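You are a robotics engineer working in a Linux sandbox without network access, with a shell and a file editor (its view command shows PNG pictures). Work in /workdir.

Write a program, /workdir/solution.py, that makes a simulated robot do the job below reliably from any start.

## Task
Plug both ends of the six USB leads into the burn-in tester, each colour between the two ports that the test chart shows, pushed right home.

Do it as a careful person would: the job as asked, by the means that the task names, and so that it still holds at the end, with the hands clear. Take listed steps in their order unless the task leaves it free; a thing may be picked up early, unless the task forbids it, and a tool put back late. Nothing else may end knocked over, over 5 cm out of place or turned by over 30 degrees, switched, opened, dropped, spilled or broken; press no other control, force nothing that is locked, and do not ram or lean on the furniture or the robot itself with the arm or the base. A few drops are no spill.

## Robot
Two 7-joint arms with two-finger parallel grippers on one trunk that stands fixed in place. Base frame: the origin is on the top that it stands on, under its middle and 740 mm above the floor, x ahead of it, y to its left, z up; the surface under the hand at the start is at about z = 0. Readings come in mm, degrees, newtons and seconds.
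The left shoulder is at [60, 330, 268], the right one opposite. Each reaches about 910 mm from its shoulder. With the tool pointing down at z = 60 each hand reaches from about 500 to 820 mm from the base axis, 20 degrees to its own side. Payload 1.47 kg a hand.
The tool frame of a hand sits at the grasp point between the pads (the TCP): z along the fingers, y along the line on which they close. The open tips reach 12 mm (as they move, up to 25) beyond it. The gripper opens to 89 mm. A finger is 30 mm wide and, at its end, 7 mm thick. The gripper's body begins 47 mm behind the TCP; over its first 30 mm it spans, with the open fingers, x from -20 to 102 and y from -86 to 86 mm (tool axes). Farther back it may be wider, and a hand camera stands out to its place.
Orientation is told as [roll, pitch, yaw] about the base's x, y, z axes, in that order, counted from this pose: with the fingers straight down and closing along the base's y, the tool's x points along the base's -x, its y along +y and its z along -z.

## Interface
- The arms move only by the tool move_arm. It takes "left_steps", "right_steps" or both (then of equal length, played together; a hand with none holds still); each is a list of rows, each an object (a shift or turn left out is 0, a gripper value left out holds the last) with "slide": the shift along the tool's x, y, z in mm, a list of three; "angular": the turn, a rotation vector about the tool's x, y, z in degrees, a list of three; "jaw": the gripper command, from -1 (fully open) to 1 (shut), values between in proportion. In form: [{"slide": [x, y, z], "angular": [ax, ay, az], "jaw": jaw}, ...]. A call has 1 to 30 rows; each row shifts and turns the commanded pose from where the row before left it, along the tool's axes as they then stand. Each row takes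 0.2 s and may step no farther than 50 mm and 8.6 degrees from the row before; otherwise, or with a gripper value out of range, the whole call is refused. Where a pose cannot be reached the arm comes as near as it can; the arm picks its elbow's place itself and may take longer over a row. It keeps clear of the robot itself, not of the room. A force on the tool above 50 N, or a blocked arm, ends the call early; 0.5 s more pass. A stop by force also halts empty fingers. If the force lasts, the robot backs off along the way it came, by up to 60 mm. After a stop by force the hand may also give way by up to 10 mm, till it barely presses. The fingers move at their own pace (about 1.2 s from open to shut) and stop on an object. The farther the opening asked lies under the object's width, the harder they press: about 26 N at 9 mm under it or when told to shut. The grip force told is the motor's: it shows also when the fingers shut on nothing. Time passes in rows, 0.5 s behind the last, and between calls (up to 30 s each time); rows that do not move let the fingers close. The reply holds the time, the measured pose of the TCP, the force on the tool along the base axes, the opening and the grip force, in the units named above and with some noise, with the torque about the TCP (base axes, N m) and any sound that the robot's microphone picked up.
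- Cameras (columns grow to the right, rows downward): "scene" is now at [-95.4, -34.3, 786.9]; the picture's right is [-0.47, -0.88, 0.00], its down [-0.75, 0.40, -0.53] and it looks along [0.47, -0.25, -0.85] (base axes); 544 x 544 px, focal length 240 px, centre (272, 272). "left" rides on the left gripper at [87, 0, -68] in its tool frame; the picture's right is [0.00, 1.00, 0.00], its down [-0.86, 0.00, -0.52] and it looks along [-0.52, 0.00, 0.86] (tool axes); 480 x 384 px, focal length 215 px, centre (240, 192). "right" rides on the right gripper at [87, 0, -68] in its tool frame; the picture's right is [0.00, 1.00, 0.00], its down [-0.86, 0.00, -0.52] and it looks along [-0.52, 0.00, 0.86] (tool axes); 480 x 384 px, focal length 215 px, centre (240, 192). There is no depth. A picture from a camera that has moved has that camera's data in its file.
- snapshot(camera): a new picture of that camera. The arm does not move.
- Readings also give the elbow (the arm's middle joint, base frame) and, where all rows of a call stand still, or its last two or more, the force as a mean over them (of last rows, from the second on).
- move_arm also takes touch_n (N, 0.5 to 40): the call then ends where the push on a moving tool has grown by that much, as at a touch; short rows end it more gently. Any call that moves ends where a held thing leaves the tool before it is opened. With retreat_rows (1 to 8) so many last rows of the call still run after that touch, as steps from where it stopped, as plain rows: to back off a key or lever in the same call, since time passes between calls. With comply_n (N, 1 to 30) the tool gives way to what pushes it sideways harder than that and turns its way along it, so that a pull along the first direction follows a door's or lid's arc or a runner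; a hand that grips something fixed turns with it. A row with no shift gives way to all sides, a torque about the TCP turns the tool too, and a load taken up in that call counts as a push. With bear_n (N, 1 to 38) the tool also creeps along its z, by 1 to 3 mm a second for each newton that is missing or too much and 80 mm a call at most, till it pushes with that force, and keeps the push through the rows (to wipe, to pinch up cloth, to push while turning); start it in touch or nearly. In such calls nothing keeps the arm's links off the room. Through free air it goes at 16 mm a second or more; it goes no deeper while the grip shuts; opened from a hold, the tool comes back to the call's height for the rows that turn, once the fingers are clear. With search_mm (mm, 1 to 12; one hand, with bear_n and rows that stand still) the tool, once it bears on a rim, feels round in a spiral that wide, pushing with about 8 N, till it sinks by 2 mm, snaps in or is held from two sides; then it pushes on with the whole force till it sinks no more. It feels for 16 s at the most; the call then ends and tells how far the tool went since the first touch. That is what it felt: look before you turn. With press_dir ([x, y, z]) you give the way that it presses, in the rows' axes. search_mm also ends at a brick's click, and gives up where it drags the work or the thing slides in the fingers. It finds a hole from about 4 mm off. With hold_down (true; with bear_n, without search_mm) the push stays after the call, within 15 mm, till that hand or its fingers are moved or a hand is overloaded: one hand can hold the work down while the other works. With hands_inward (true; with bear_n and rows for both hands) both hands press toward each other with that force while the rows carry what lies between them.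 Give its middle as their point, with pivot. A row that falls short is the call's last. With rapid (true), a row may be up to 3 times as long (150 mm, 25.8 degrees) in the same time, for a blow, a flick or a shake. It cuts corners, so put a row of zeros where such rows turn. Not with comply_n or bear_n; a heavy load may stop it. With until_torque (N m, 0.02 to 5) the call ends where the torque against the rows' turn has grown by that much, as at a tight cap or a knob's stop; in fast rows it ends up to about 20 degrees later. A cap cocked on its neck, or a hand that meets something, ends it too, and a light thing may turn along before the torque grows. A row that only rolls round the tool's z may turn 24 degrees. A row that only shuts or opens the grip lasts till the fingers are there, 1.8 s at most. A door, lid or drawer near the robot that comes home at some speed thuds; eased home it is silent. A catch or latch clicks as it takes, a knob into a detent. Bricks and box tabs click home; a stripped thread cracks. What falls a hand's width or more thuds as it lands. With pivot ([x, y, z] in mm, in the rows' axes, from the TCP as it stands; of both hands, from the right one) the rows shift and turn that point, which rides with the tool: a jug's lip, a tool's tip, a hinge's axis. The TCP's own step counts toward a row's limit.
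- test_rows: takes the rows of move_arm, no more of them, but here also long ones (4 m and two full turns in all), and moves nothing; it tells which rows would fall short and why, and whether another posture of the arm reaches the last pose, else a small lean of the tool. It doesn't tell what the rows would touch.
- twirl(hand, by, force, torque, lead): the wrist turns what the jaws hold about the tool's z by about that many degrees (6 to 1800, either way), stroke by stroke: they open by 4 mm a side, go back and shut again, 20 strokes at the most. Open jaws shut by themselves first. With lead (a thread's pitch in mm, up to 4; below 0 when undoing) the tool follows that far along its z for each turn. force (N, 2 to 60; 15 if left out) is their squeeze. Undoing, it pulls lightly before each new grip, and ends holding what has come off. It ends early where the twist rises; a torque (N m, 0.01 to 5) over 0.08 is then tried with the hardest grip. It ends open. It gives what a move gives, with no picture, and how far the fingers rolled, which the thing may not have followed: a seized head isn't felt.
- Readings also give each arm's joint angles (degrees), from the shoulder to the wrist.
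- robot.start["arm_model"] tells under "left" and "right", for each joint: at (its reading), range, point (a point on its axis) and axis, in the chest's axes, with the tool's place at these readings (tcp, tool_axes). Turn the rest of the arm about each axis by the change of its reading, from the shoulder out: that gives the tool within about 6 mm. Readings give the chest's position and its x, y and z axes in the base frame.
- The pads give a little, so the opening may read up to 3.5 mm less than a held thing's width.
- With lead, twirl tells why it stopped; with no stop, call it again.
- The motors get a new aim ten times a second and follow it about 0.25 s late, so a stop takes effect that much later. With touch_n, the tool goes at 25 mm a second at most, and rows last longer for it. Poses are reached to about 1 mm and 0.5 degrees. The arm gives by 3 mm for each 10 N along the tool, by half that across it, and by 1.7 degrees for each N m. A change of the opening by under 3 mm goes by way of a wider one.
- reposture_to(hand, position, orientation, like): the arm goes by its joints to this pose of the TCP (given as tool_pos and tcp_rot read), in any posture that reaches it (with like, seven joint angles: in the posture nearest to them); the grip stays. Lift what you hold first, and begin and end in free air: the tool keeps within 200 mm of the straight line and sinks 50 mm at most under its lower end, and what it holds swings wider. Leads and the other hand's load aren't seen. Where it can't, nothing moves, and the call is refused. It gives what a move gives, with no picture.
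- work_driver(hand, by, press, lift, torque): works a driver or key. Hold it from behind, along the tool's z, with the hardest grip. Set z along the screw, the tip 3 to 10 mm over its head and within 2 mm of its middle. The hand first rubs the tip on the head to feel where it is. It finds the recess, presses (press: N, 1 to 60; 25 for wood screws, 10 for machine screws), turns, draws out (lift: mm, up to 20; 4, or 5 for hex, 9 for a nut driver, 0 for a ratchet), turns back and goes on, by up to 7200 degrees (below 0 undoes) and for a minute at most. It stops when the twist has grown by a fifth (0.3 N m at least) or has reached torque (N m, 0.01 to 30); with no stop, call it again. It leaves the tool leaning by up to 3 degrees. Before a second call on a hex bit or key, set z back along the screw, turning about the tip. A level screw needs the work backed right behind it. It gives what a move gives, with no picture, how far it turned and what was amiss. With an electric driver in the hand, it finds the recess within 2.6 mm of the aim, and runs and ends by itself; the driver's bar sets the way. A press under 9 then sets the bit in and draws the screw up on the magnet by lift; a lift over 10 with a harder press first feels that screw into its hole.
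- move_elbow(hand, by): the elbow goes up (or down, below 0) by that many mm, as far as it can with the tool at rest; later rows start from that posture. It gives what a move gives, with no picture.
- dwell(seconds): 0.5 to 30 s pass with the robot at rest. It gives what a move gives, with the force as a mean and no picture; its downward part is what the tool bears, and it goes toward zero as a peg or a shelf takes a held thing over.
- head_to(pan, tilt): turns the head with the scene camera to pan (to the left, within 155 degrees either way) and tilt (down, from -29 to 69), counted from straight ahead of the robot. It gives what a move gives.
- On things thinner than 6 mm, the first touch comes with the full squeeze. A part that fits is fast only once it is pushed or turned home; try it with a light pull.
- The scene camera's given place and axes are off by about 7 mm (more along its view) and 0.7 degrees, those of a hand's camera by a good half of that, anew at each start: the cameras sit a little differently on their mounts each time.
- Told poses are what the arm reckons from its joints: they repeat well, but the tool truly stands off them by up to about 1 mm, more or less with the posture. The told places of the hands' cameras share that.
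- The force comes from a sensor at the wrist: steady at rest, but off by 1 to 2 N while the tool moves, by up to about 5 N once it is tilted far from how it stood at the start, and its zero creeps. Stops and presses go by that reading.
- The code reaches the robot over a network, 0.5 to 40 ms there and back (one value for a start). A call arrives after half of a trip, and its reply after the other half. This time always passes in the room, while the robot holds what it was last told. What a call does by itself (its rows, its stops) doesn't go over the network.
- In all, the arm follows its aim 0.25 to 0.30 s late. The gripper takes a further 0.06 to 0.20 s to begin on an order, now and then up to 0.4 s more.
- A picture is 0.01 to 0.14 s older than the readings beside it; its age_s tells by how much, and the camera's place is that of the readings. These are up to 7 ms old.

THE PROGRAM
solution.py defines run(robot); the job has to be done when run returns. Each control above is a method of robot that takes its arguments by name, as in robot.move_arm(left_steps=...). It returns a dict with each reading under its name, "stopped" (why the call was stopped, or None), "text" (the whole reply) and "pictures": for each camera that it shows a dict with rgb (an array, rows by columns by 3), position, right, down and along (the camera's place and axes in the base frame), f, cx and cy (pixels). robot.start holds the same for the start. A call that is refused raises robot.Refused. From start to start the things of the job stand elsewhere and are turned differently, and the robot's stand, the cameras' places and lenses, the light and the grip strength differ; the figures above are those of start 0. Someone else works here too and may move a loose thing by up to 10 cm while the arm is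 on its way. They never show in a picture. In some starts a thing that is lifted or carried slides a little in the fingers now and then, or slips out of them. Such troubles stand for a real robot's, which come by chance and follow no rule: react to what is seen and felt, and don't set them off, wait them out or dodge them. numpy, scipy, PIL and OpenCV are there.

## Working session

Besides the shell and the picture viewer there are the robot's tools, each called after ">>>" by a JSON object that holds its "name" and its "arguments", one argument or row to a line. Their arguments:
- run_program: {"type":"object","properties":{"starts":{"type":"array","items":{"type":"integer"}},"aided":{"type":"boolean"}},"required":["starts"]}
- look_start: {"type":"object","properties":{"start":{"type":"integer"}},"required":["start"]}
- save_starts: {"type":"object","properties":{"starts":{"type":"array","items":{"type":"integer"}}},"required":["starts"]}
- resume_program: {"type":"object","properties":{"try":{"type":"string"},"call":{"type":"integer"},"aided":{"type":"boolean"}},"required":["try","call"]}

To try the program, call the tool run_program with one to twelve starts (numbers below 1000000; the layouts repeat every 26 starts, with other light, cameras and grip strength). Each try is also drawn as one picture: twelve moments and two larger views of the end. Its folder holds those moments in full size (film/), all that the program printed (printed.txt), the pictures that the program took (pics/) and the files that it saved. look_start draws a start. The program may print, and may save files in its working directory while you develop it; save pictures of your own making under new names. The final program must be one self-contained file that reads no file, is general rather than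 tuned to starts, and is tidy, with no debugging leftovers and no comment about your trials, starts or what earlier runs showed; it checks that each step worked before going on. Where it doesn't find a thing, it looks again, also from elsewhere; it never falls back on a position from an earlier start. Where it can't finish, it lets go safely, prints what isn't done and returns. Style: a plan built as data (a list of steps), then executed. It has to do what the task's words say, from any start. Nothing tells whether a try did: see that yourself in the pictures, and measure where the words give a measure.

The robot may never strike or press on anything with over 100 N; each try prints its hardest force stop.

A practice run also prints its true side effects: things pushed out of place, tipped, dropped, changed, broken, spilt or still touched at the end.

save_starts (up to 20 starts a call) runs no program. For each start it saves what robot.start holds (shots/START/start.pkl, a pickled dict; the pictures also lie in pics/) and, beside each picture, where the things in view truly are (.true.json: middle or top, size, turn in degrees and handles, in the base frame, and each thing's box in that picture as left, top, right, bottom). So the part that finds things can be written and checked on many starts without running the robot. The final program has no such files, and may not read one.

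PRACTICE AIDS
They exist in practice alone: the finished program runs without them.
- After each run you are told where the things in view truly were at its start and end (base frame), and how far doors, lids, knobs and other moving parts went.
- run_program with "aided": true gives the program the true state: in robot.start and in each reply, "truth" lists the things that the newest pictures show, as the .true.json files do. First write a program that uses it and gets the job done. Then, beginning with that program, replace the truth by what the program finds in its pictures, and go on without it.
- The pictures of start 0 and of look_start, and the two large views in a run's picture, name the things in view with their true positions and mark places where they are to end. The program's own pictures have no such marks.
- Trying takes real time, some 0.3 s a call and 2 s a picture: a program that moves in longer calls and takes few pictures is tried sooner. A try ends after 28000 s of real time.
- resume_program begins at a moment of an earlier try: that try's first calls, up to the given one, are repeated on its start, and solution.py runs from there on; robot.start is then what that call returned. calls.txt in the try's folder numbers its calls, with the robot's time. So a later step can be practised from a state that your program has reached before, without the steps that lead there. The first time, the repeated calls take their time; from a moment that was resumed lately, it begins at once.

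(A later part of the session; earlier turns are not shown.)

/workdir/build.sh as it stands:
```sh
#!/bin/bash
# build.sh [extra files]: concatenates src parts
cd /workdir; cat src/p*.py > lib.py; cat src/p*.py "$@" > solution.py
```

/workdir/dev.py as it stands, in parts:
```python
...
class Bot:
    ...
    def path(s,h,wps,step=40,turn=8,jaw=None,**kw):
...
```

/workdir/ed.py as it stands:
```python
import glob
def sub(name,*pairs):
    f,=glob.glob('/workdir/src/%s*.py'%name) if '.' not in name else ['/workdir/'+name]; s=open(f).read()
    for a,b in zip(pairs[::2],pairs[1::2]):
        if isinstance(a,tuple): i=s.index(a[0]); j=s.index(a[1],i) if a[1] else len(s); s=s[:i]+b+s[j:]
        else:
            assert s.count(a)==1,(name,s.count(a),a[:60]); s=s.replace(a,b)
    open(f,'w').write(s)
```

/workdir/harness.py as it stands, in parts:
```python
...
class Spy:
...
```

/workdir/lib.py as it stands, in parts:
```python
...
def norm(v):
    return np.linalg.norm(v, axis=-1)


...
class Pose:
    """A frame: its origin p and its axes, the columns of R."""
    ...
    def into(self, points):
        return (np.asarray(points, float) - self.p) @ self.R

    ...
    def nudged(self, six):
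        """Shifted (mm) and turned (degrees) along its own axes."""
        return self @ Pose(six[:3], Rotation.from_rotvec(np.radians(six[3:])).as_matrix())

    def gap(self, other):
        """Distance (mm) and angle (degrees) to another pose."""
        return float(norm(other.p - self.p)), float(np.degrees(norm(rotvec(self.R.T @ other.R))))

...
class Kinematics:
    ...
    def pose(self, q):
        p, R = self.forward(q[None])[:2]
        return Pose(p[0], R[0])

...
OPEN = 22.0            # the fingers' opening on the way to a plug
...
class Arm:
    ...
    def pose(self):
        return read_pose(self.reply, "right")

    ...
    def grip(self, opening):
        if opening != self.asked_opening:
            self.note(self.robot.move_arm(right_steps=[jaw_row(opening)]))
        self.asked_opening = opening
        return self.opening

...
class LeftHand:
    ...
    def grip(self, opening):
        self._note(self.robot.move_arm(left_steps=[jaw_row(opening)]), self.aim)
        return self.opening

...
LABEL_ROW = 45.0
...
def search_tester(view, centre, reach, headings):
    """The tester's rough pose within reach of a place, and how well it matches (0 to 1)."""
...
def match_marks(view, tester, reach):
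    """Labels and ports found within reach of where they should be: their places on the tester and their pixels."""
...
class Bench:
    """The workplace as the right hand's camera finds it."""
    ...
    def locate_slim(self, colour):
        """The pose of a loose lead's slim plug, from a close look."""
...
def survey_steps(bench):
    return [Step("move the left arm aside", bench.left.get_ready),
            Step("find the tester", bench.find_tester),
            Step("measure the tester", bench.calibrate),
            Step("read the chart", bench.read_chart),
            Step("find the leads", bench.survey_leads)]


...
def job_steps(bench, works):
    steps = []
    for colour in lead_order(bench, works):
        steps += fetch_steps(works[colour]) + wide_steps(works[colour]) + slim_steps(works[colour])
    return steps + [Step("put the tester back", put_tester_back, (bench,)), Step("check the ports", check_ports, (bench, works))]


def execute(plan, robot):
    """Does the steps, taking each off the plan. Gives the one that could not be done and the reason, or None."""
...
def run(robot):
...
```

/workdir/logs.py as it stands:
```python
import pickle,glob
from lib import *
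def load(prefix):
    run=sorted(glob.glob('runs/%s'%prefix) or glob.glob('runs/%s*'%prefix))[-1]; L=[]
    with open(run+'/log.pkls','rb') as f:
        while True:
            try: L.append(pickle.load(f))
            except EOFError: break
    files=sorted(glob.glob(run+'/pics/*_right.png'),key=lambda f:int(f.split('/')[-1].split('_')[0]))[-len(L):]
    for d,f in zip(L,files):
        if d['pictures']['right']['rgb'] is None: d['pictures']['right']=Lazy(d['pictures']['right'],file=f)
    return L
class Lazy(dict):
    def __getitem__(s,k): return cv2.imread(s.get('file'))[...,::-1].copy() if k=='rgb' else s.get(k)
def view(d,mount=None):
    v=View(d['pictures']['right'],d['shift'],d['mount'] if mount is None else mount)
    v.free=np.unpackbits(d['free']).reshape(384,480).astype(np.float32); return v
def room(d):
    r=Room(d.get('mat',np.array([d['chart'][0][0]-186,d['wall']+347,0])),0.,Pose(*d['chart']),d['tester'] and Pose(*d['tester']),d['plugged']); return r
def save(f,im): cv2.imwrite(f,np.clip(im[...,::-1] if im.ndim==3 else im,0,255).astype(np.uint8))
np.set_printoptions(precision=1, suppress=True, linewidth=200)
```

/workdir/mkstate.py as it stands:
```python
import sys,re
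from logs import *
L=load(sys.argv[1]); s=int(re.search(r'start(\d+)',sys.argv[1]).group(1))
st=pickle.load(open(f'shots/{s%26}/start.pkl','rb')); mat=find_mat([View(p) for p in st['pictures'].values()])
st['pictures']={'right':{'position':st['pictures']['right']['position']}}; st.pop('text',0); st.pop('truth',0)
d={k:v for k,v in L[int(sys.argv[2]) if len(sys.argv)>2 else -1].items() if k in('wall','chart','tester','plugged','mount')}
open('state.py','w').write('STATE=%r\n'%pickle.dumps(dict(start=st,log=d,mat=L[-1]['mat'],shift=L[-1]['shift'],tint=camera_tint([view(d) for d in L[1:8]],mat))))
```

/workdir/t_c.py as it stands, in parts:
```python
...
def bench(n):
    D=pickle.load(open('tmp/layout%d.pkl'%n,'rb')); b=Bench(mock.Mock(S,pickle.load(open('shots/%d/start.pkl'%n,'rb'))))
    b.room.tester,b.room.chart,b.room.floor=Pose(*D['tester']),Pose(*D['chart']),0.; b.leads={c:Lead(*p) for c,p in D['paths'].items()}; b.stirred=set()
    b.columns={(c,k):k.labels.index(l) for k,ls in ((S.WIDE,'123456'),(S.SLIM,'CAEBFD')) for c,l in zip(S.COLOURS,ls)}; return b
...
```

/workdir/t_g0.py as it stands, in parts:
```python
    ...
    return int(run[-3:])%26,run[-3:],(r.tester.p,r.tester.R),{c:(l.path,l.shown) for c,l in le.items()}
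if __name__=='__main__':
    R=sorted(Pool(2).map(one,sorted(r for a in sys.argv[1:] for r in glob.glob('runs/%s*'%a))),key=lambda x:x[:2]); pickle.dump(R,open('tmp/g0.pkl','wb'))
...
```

```bash
cd /workdir && python - <<'E'
from ed import sub
sub('p4','''def fit_tester(''','''def by_labels(views, rough):
    """A rough pose moved by whole columns of ports, which look much alike from afar, to where most labels are found."""
    def labels(tester):
        return sum(np.sum(np.abs(match_marks(view, tester, 10)[0][:, 1]) == LABEL_ROW) for view in views)

    return max((rough @ Pose(columns * PORT_PITCH * X) for columns in (0, -1, 1, -2, 2)), key=labels)


def fit_tester(''')
sub('p1','''PORT_COLUMNS = np.arange(6) * 38.0 - 95.0''','''PORT_PITCH = 38.0
PORT_COLUMNS = (np.arange(6) - 2.5) * PORT_PITCH''')
sub('p7','''        tester = self.room.tester
        for _ in range(2):
''','''        tester = self.room.tester = by_labels(views, self.room.tester)
        for _ in range(2):
''','''            tester, _, agree = fit_tester(views, rough)
        moved''','''            tester, _, agree = fit_tester(views, by_labels(views, rough))
        moved''','''                tester, _, agree = fit_tester(views, rough)
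                if''','''                tester, _, agree = fit_tester(views, by_labels(views, rough))
                if''')
E
./build.sh harness.py; cat > t_col.py <<'E'
import sys
from logs import *
from multiprocessing import Pool
def labels(V,T): return int(sum(np.sum(np.abs(match_marks(v,T,10)[0][:,1])==LABEL_ROW) for v in V))
def one(run):
    try: L=load(run[5:])
    except Exception: return ''
    if len(L)<12 or not L[0]['tag'].startswith('find the t'): return ''
    true=room(L[9]).tester; v=view(L[0]); T,s=search_tester(v,L[0]['mat'],170,range(-150,-29,3)); V=[view(d) for d in L[1:8] if d['tag'].startswith('measure')]
    out='%s s%.2f off%s %.0f° %s'%(run[5:],s,true.into(T.p)[:2].round(),true.gap(T)[1],[labels(V,T@Pose(38*k*X)) for k in (-2,-1,0,1,2)])
    t,m=by_labels(V,T),np.zeros(6)
    for _ in range(2): t,m,a=fit_tester(V,t,m)
    out+=' a%d z%.0f'%(a,m[2])
    if L[-1]['tag'].startswith('check the p'):
        V=[view(d) for d in L[-3:] if d['tag'].startswith('check the p')]; T=room(L[-1]).tester; out+=' end %s'%[labels(V,T@Pose(38*k*X)) for k in (-2,-1,0,1,2)]
    return out
if __name__=='__main__':
    for o in Pool(2).imap(one,sorted(r for a in sys.argv[1:] for r in glob.glob('runs/%s*'%a))):
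        if o: print(o.replace('_start',' ').replace(', ',','))
E
export OMP_NUM_THREADS=1 OPENBLAS_NUM_THREADS=1; time python t_col.py 046 047 048 050
```

```text
046 234 s0.82 off[4. 1.] 2° [2,7,61,10,5] a110 z5 end [1,4,31,3,1]
046 237 s0.63 off[6. 0.] 2° [7,13,70,9,2] a137 z-9 end [1,4,27,2,1]
046 238 s0.89 off[ 5. -1.] 0° [7,21,62,12,6] a116 z-1 end [1,4,26,3,0]
046 242 s0.90 off[-2. -2.] 0° [1,8,61,8,6] a112 z-0 end [1,2,28,1,0]
046 243 s0.89 off[6. 2.] 0° [11,24,72,15,7] a134 z1 end [2,6,24,1,1]
046 246 s0.63 off[ 0. -5.] 0° [6,22,65,9,4] a135 z-10 end [1,5,25,4,1]
046 248 s0.75 off[ 6. -2.] 1° [6,20,58,13,6] a110 z-3 end [0,4,26,2,1]
046 249 s0.87 off[ 2. -5.] 1° [8,20,60,12,6] a106 z-3
046 252 s0.86 off[3. 1.] 2° [8,17,59,11,6] a109 z-0 end [2,4,25,3,0]
046 253 s0.86 off[-3.  1.] 1° [5,18,73,15,7] a138 z1 end [1,3,24,5,1]
046 254 s0.90 off[-3. -4.] 1° [8,24,73,16,7] a136 z-4 end [0,1,23,3,1]
046 257 s0.80 off[-1.  0.] 1° [4,14,69,11,7] a132 z-1 end [1,4,29,6,1]
047 261 s0.89 off[-2.  1.] 1° [4,13,57,11,6] a112 z4 end [3,5,27,7,1]
047 262 s0.82 off[-5. -1.] 0° [3,9,69,11,6] a132 z5 end [1,3,27,3,1]
047 264 s0.91 off[ 3. -4.] 0° [5,15,62,10,6] a113 z-3
047 265 s0.84 off[3. 3.] 1° [7,18,69,12,7] a126 z3 end [1,3,26,4,0]
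047 266 s0.87 off[-3.  1.] 1° [1,9,60,9,5] a112 z4 end [1,3,28,3,0]
047 271 s0.71 off[ 4. -2.] 2° [6,22,65,12,7] a134 z-4 end [1,6,29,5,1]
047 273 s0.87 off[-2. -0.] 1° [7,20,58,10,6] a109 z-4 end [1,2,22,2,0]
047 275 s0.86 off[-2. -0.] 1° [0,7,60,8,3] a105 z7 end [0,3,25,3,0]
047 276 s0.92 off[-3.  2.] 1° [3,11,58,10,6] a109 z0 end [1,5,30,5,1]
047 278 s0.84 off[-5. -3.] 2° [1,4,55,7,5] a112 z4 end [2,2,24,4,0]
047 279 s0.81 off[ 1. -4.] 2° [1,8,71,8,1] a132 z7 end [4,4,32,7,0]
047 282 s0.85 off[-5. -0.] 0° [0,8,57,12,6] a107 z5 end [0,2,27,3,1]
048 286 s0.80 off[ 1. -2.] 2° [5,19,61,10,6] a111 z-5 end [2,3,30,3,1]
048 290 s0.81 off[-3.  2.] 0° [5,14,62,8,5] a113 z-8
048 294 s0.84 off[-1.  2.] 1° [7,18,61,9,6] a111 z-5 end [0,3,27,2,0]
048 295 s0.93 off[1. 1.] 0° [10,21,73,15,7] a136 z2 end [1,2,26,2,0]
048 298 s0.84 off[-3.  4.] 0° [4,15,66,15,6] a130 z5 end [0,5,30,5,1]
048 300 s0.79 off[0. 1.] 1° [0,3,59,6,3] a110 z7 end [1,4,28,3,0]
048 301 s0.92 off[ 3. -2.] 1° [6,15,61,14,6] a110 z-0 end [0,2,22,3,0]
048 305 s0.81 off[-2.  5.] 2° [0,2,68,7,3] a127 z9 end [1,4,31,4,0]
048 306 s0.89 off[-1.  0.] 1° [4,14,73,15,7] a136 z2 end [1,1,23,3,1]
048 316 s0.81 off[-5.  7.] 0° [4,15,52,7,5] a118 z-4 end [2,5,30,3,3]
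048 327 s0.87 off[-2. -2.] 1° [8,21,61,13,6] a104 z-2 end [2,3,21,1,0]
048 331 s0.79 off[-3. -4.] 1° [4,17,71,11,5] a133 z-11 end [1,5,31,5,0]
050 338 s0.84 off[-1.  1.] 2° [6,11,61,11,6] a113 z-2 end [1,2,28,3,0]
050 341 s0.76 off[ 0. -2.] 1° [1,6,73,10,4] a133 z5 end [0,3,27,5,0]
050 342 s0.88 off[-1. -2.] 1° [7,13,62,13,6] a111 z-0 end [3,5,31,5,1]
050 346 s0.86 off[ 3. -4.] 0° [6,12,61,10,6] a113 z-7 end [1,3,25,3,0]
050 347 s0.84 off[ -2. -10.] 1° [5,16,55,9,3] a132 z-10 end [1,3,21,4,1]
050 352 s0.78 off[-2.  1.] 1° [1,9,59,8,2] a107 z8 end [2,2,26,3,1]
050 353 s0.87 off[2. 1.] 1° [7,19,60,9,6] a114 z-3 end [1,3,28,5,0]
050 356 s0.82 off[1. 3.] 2° [3,9,59,10,6] a106 z6 end [1,2,23,4,0]
050 357 s0.87 off[-2. -2.] 2° [2,10,73,12,7] a136 z-1 end [0,3,29,6,0]
050 364 s0.83 off[ 1. -3.] 2° [4,13,62,12,6] a112 z2 end [3,2,20,3,0]
050 368 s0.92 off[-2.  1.] 0° [4,14,62,12,6] a113 z-0 end [2,5,29,6,1]
050 383 s0.78 off[-3.  7.] 1° [5,14,70,13,7] a136 z5
real	1m19.793s
user	2m20.960s
sys	0m14.737s
```

```bash
cd /workdir && cat > t_col2.py <<'E'
import sys
from logs import *
from multiprocessing import Pool
def one(run):
    L=load(run[5:]); rng=np.random.default_rng(int(run[-3:])); true=room(L[9]).tester; M=L[9]['mount']
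    e=np.r_[rng.normal(0,3,2),rng.choice([-1,1])*rng.uniform(11,17),rng.normal(0,.6,3)]
    def vw(d):
        v=view(d,M); v.told=v.pose=v.pose.nudged(e); return v
    T,s=search_tester(vw(L[0]),L[0]['mat'],170,range(-150,-29,3)); V=[vw(d) for d in L[1:8] if d['tag'].startswith('measure')]
    out='%s e%s s%.2f off%s %.0f°'%(run[-3:],e.round(1),s,true.into(T.p)[:2].round(),true.gap(T)[1])
    t,m=by_labels(V,T),np.zeros(6)
    for _ in range(2): t,m,a=fit_tester(V,t,m)
    return M,out+' a%d gap %.1f'%(a,norm(true.into(t.p)[:2])) if a<90 or s<.55 or true.gap(T)[0]>20 or norm(true.into(t.p)[:2])>.5 else ''
if __name__=='__main__':
    R=Pool(2).map(one,sorted(r for a in sys.argv[1:] for r in glob.glob('runs/%s*'%a)))
    print(len(R),np.round(np.std([m for m,_ in R],0),2).tolist())
    for _,o in R:
        if o: print(o)
E
export OMP_NUM_THREADS=1 OPENBLAS_NUM_THREADS=1; time python t_col2.py 046 047 048 050; cat src/p5_room.py; cat ends.py
```

```text
48 [2.14, 2.18, 4.96, 0.27, 0.25, 0.28]
237 e[-3.4  1.5 15.7  0.8 -0.5 -0.2] s0.50 off[-8. -1.] 2° a137 gap 0.0
243 e[-2.1  0.1 16.5  0.5  0.9  0.3] s0.65 off[-34.  -0.] 0° a134 gap 0.0
246 e[ 0.1 -1.4 15.3  0.1 -0.5  0.8] s0.46 off[-1. -5.] 0° a135 gap 0.0
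271 e[-1.2 -4.1 12.5  0.3  0.1 -0.5] s0.50 off[-3. -1.] 2° a134 gap 0.0
295 e[-0.8  4.2 16.4  0.7 -0.5 -0.6] s0.66 off[-42.  -3.] 0° a136 gap 0.0
300 e[-0.9 -2.8 12.5 -0.  -0.4 -0.6] s0.54 off[-4. -3.] 1° a110 gap 0.0
347 e[-1.7  1.3 12.1 -0.2 -0.4 -1.1] s0.70 off[-43.  -4.] 1° a132 gap 0.0
352 e[-1.6 -2.5 14.9 -0.9 -0.  -0.4] s0.52 off[ -1. -10.] 1° a107 gap 0.0
357 e[-1.2  1.  17.   1.4 -0.9  0.1] s0.54 off[-44.   4.] 2° a135 gap 0.0
def find_mat(views):
    """The middle of the grey work mat, from the edges that it and the green mat make with the wooden bench."""
    step, (depth, width) = 3.0, MAT_SIZE / 2
    xs, ys = np.arange(-150, 900, step), np.arange(-1100, 900, step)
    x, y, _ = np.moveaxis(grid(np.arange(-210, 210.1, step), np.arange(-600, 600.1, step)), -1, 0)
    wood = (y > -width - 54) & ~((np.abs(x) < depth) & ((np.abs(y) < width) | (y > width + 22)))
    pattern, scores = np.gradient(cv2.GaussianBlur(wood.astype(np.float32), (0, 0), 1.5)), 0
    for view in views:
        rgb = view.sample(grid(xs, ys)) + 10
        shown = cv2.erode(view.sample(grid(xs, ys), view.free), np.ones((7, 7)))
        warmth = cv2.GaussianBlur(np.log(rgb[..., 0] / rgb[..., 2]), (0, 0), 1)
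        for slope, wanted in zip(np.gradient(warmth), pattern):
            scores = scores + cv2.matchTemplate(np.clip(slope, -0.15, 0.15) * shown, wanted, cv2.TM_CCORR)
    column, row = peak(scores)[1]
    return np.array([xs[0] + 210 + column * step, ys[0] + 600 + row * step, 0.0])


CHART_COLUMNS = (np.arange(6) - 2.5) * 61.0
CHART_ROWS = {WIDE: (244.0, 221.5), SLIM: (134.0, 155.0)}    # heights of a row's labels and of its coloured blocks


def chart_pose(foot, angle=0.0):
    return Pose(foot, turn(Z, angle - 90) @ turn(X, 90 - CHART_LEAN))


def find_chart(view, near):
    """The chart's pose, from its two rows of labels, and how well they match (0 to 1)."""
    ink = np.zeros((640, 1440), np.uint8)
    for kind, (height, _) in CHART_ROWS.items():
        for u, label in zip(CHART_COLUMNS, kind.labels):
            strokes = [np.int32((np.array(stroke) * 1.22 + (u + 180, height - 106)) * 4) for stroke in GLYPHS[label]]
            cv2.polylines(ink, strokes, False, 255, 15)
    ink = cv2.GaussianBlur(ink.astype(np.float32), (0, 0), 6)[::8, ::8]
    rows = np.flatnonzero(ink.max(1) > 20)
    points, found = grid(np.arange(-300, 300, 2.0), 106 + 2.0 * rows), []
    for back in np.arange(-60, 61, 2.0):
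        for angle in np.arange(-8, 8.1, 1.0):
            pose = chart_pose(near + back * X, angle)
            light = view.sample(pose.out(points)).max(2) + 10
            score, (column, _) = peak(cv2.matchTemplate(-light / cv2.blur(light, (31, 1)), ink[rows], cv2.TM_CCOEFF_NORMED))
            found.append((pose.shifted(pose.R[:, 0] * (2 * column - 120)), score))
    return max(found, key=lambda pair: pair[1])


def read_chart(view, chart):
    """For each colour and kind of plug the column of its port, or None if the picture leaves a doubt."""
    inks = np.log([(1.5, 0.38, 0.36), (1.6, 1.3, 0.45), (0.38, 0.9, 0.48), (0.38, 0.62, 1.1), (1.6, 1.5, 1.45), (0.33, 0.32, 0.32)])
    ports = {}
    for kind, (label_height, height) in CHART_ROWS.items():
        patch = grid(np.arange(-5, 5.1), np.arange(-1.5, 1.6))
        blocks = [chart.out(patch + (u, height, 0)) for u in CHART_COLUMNS]
        grounds = [chart.out(patch + (u + 24, label_height, 0)) for u in CHART_COLUMNS]
        if not all(view.shows(points).all() for points in blocks + grounds):
            return None
        seen = np.log([view.sample(a).mean((0, 1)) / view.sample(b).mean((0, 1)) + 0.05 for a, b in zip(blocks, grounds)])
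        unlike = norm(inks[:, None] - seen)
        columns = linear_sum_assignment(unlike)[1]
        if (unlike.argmin(0)[columns] != np.arange(6)).any():
            return None
        ports.update({(colour, kind): int(column) for colour, column in zip(COLOURS, columns)})
    return ports


import sys
from logs import *
ims=[]
for run in sorted(r for a in sys.argv[1:] for r in glob.glob('runs/%s*'%a)):
    L=load(run[5:]); 
    for d in L[-3:-1]:
        v=view(d); p=Pose(*d['tester']).out((0,0,15)); r=int(140*v.f/max(v.pose.into(p)[2],60))
        im=cv2.resize(cv2.getRectSubPix(v.rgb,(2*r,2*r),tuple(v.project(p))),(330,330),interpolation=cv2.INTER_CUBIC); im=(im*210/np.percentile(im,97)).clip(0,255).astype(np.uint8)
        cv2.putText(im,run[5:],(3,14),0,.5,(255,0,255),1); ims.append(im)
cols=6
while len(ims)%cols: ims.append(ims[0]*0)
save('tmp/a.png',np.vstack([np.hstack(ims[i:i+cols]) for i in range(0,len(ims),cols)]))
real	0m51.016s
user	1m25.357s
sys	0m10.093s
```

```bash
cd /workdir && cat > ends2.py <<'E'
import sys,glob,cv2,numpy as np
ims=[]
for run in sorted(r for a in sys.argv[1:] for r in glob.glob('runs/%s*'%a)):
    for f in sorted(glob.glob(run+'/pics/*_right.png'),key=lambda f:int(f.split('/')[-1].split('_')[0]))[-3:-1]:
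        im=cv2.resize(cv2.imread(f)[0:260,100:380],(330,306),interpolation=cv2.INTER_CUBIC).astype(float); im=(im*210/np.percentile(im,97)).clip(0,255).astype(np.uint8)
        cv2.putText(im,run[5:],(3,14),0,.5,(255,0,255),1); ims.append(im)
while len(ims)%6: ims.append(ims[0]*0)
cv2.imwrite('tmp/a.png',np.vstack([np.hstack(ims[i:i+6]) for i in range(0,len(ims),6)]))
E
python ends2.py 051; head -5 runs/051_start411/calls.txt; grep -c pop runs/051*/calls.txt | tr '\n' ' '
```

```text
1 1.8 s move_arm
2 3.9 s move_arm
3 8.7 s move_arm
4 9.5 s reposture_to
5 11.6 s move_arm
runs/051_start391/calls.txt:0 runs/051_start395/calls.txt:0 runs/051_start396/calls.txt:0 runs/051_start397/calls.txt:0 runs/051_start400/calls.txt:0 runs/051_start402/calls.txt:0 runs/051_start403/calls.txt:0 runs/051_start406/calls.txt:0 runs/051_start410/calls.txt:0 runs/051_start411/calls.txt:0 runs/051_start414/calls.txt:0 runs/051_start415/calls.txt:0 
```

View /workdir/tmp/a.png

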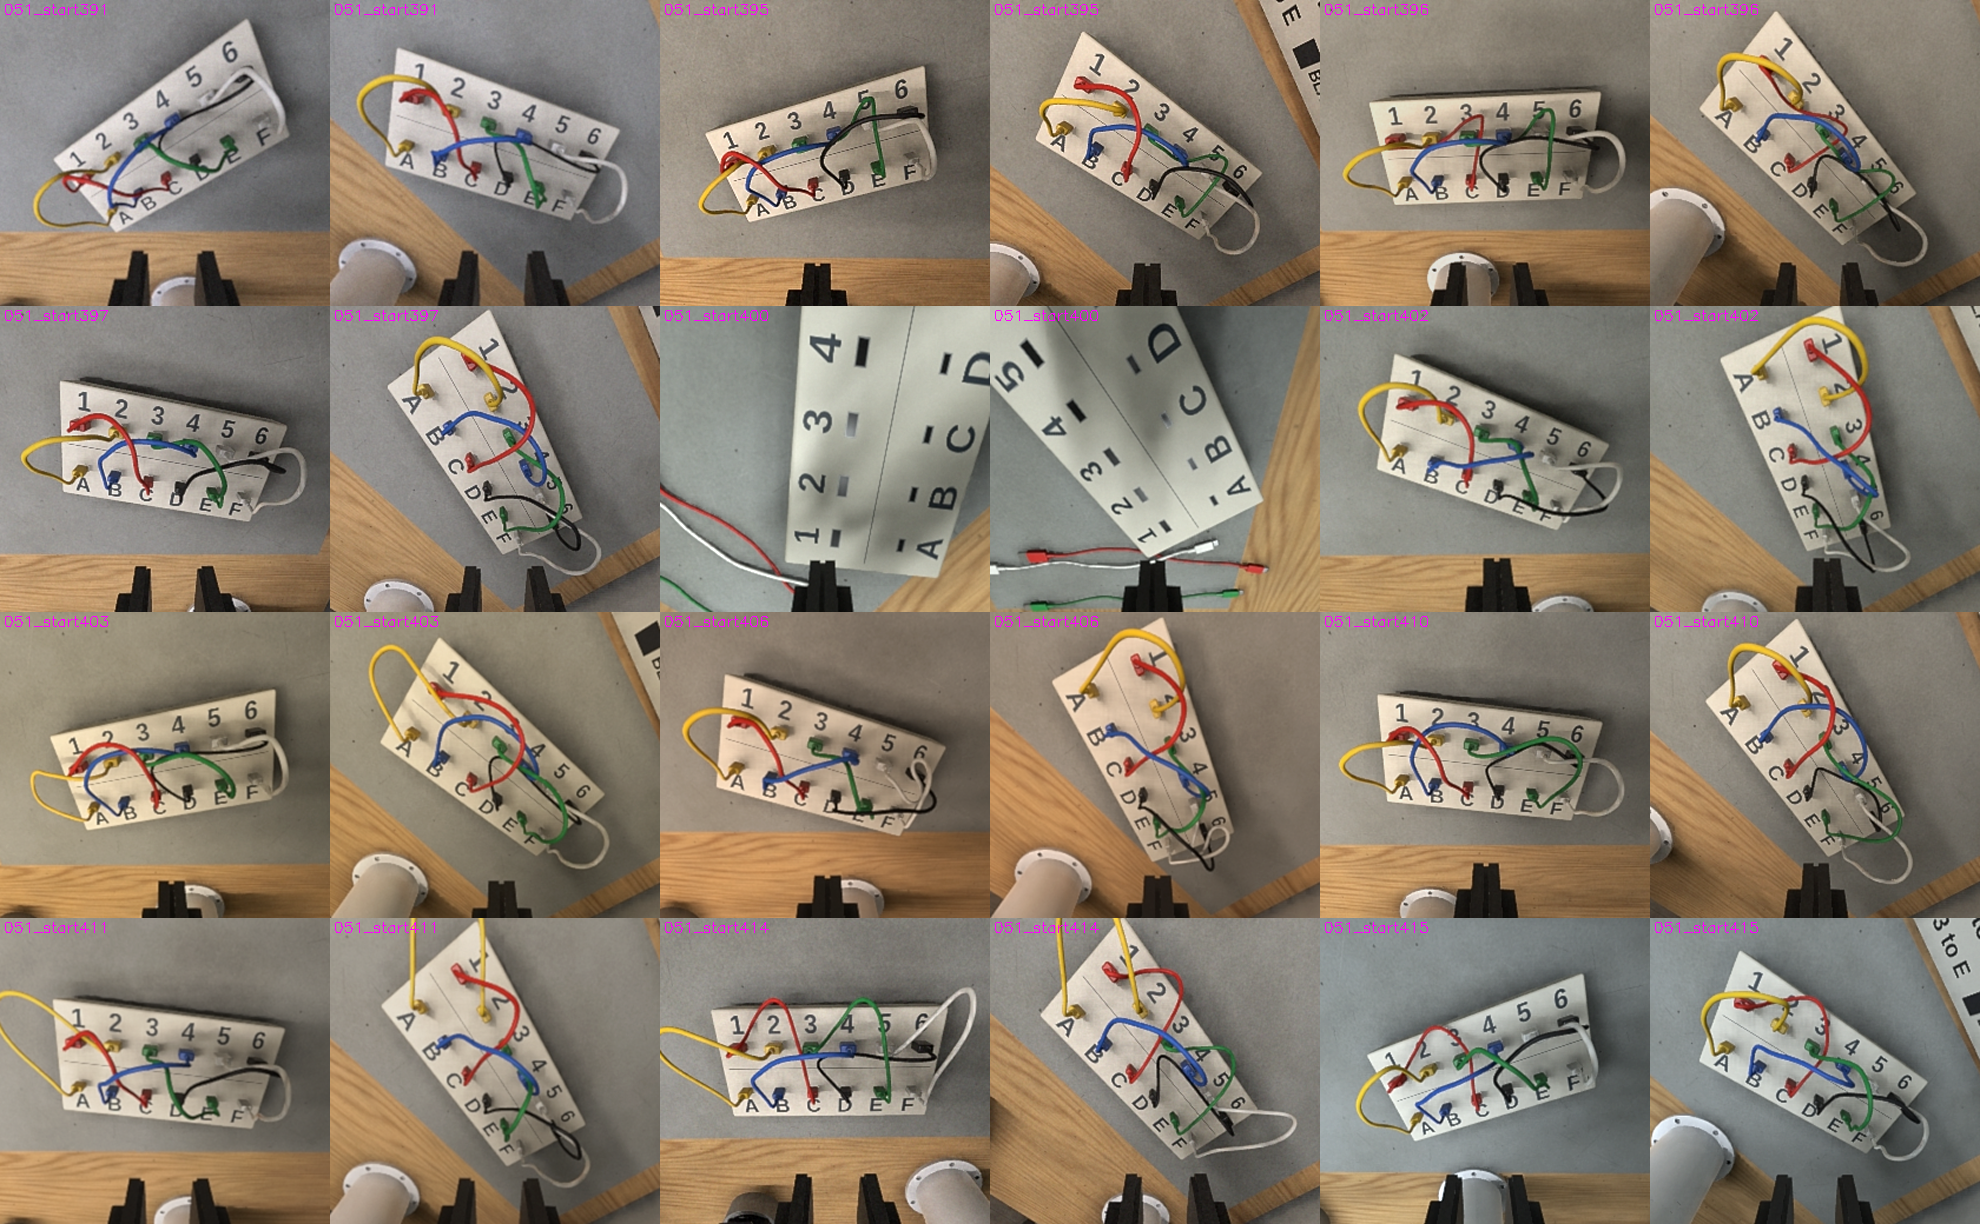

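```bash
cd /workdir && cat > exp_survey.py <<'E'
def run(robot):
    robot=Spy(robot); bench=Bench(robot); survey=survey_steps(bench); m0=bench.mat
    if all(execute(survey,robot) for _ in range(3)): print('SURVEY FAILED'); return
    pickle.dump(dict(m0=m0,mat=bench.mat,tester=bench.room.tester.p,chart=bench.room.chart.p,columns={(c,k.name):v for (c,k),v in bench.columns.items()},paths={c:l.path for c,l in bench.leads.items()}),open('out.pkl','wb'))
    for c in ('white','black'):
        TAG[0]=c+' look'
        try:
            bench.arm.grip(OPEN)
            if bench.leads[c].path[0,0]>170: bench.locate_slim(c)
        except Exception as e: print(c,repr(e)[:80])
E
./build.sh harness.py exp_survey.py
```

```text
(no output)
```

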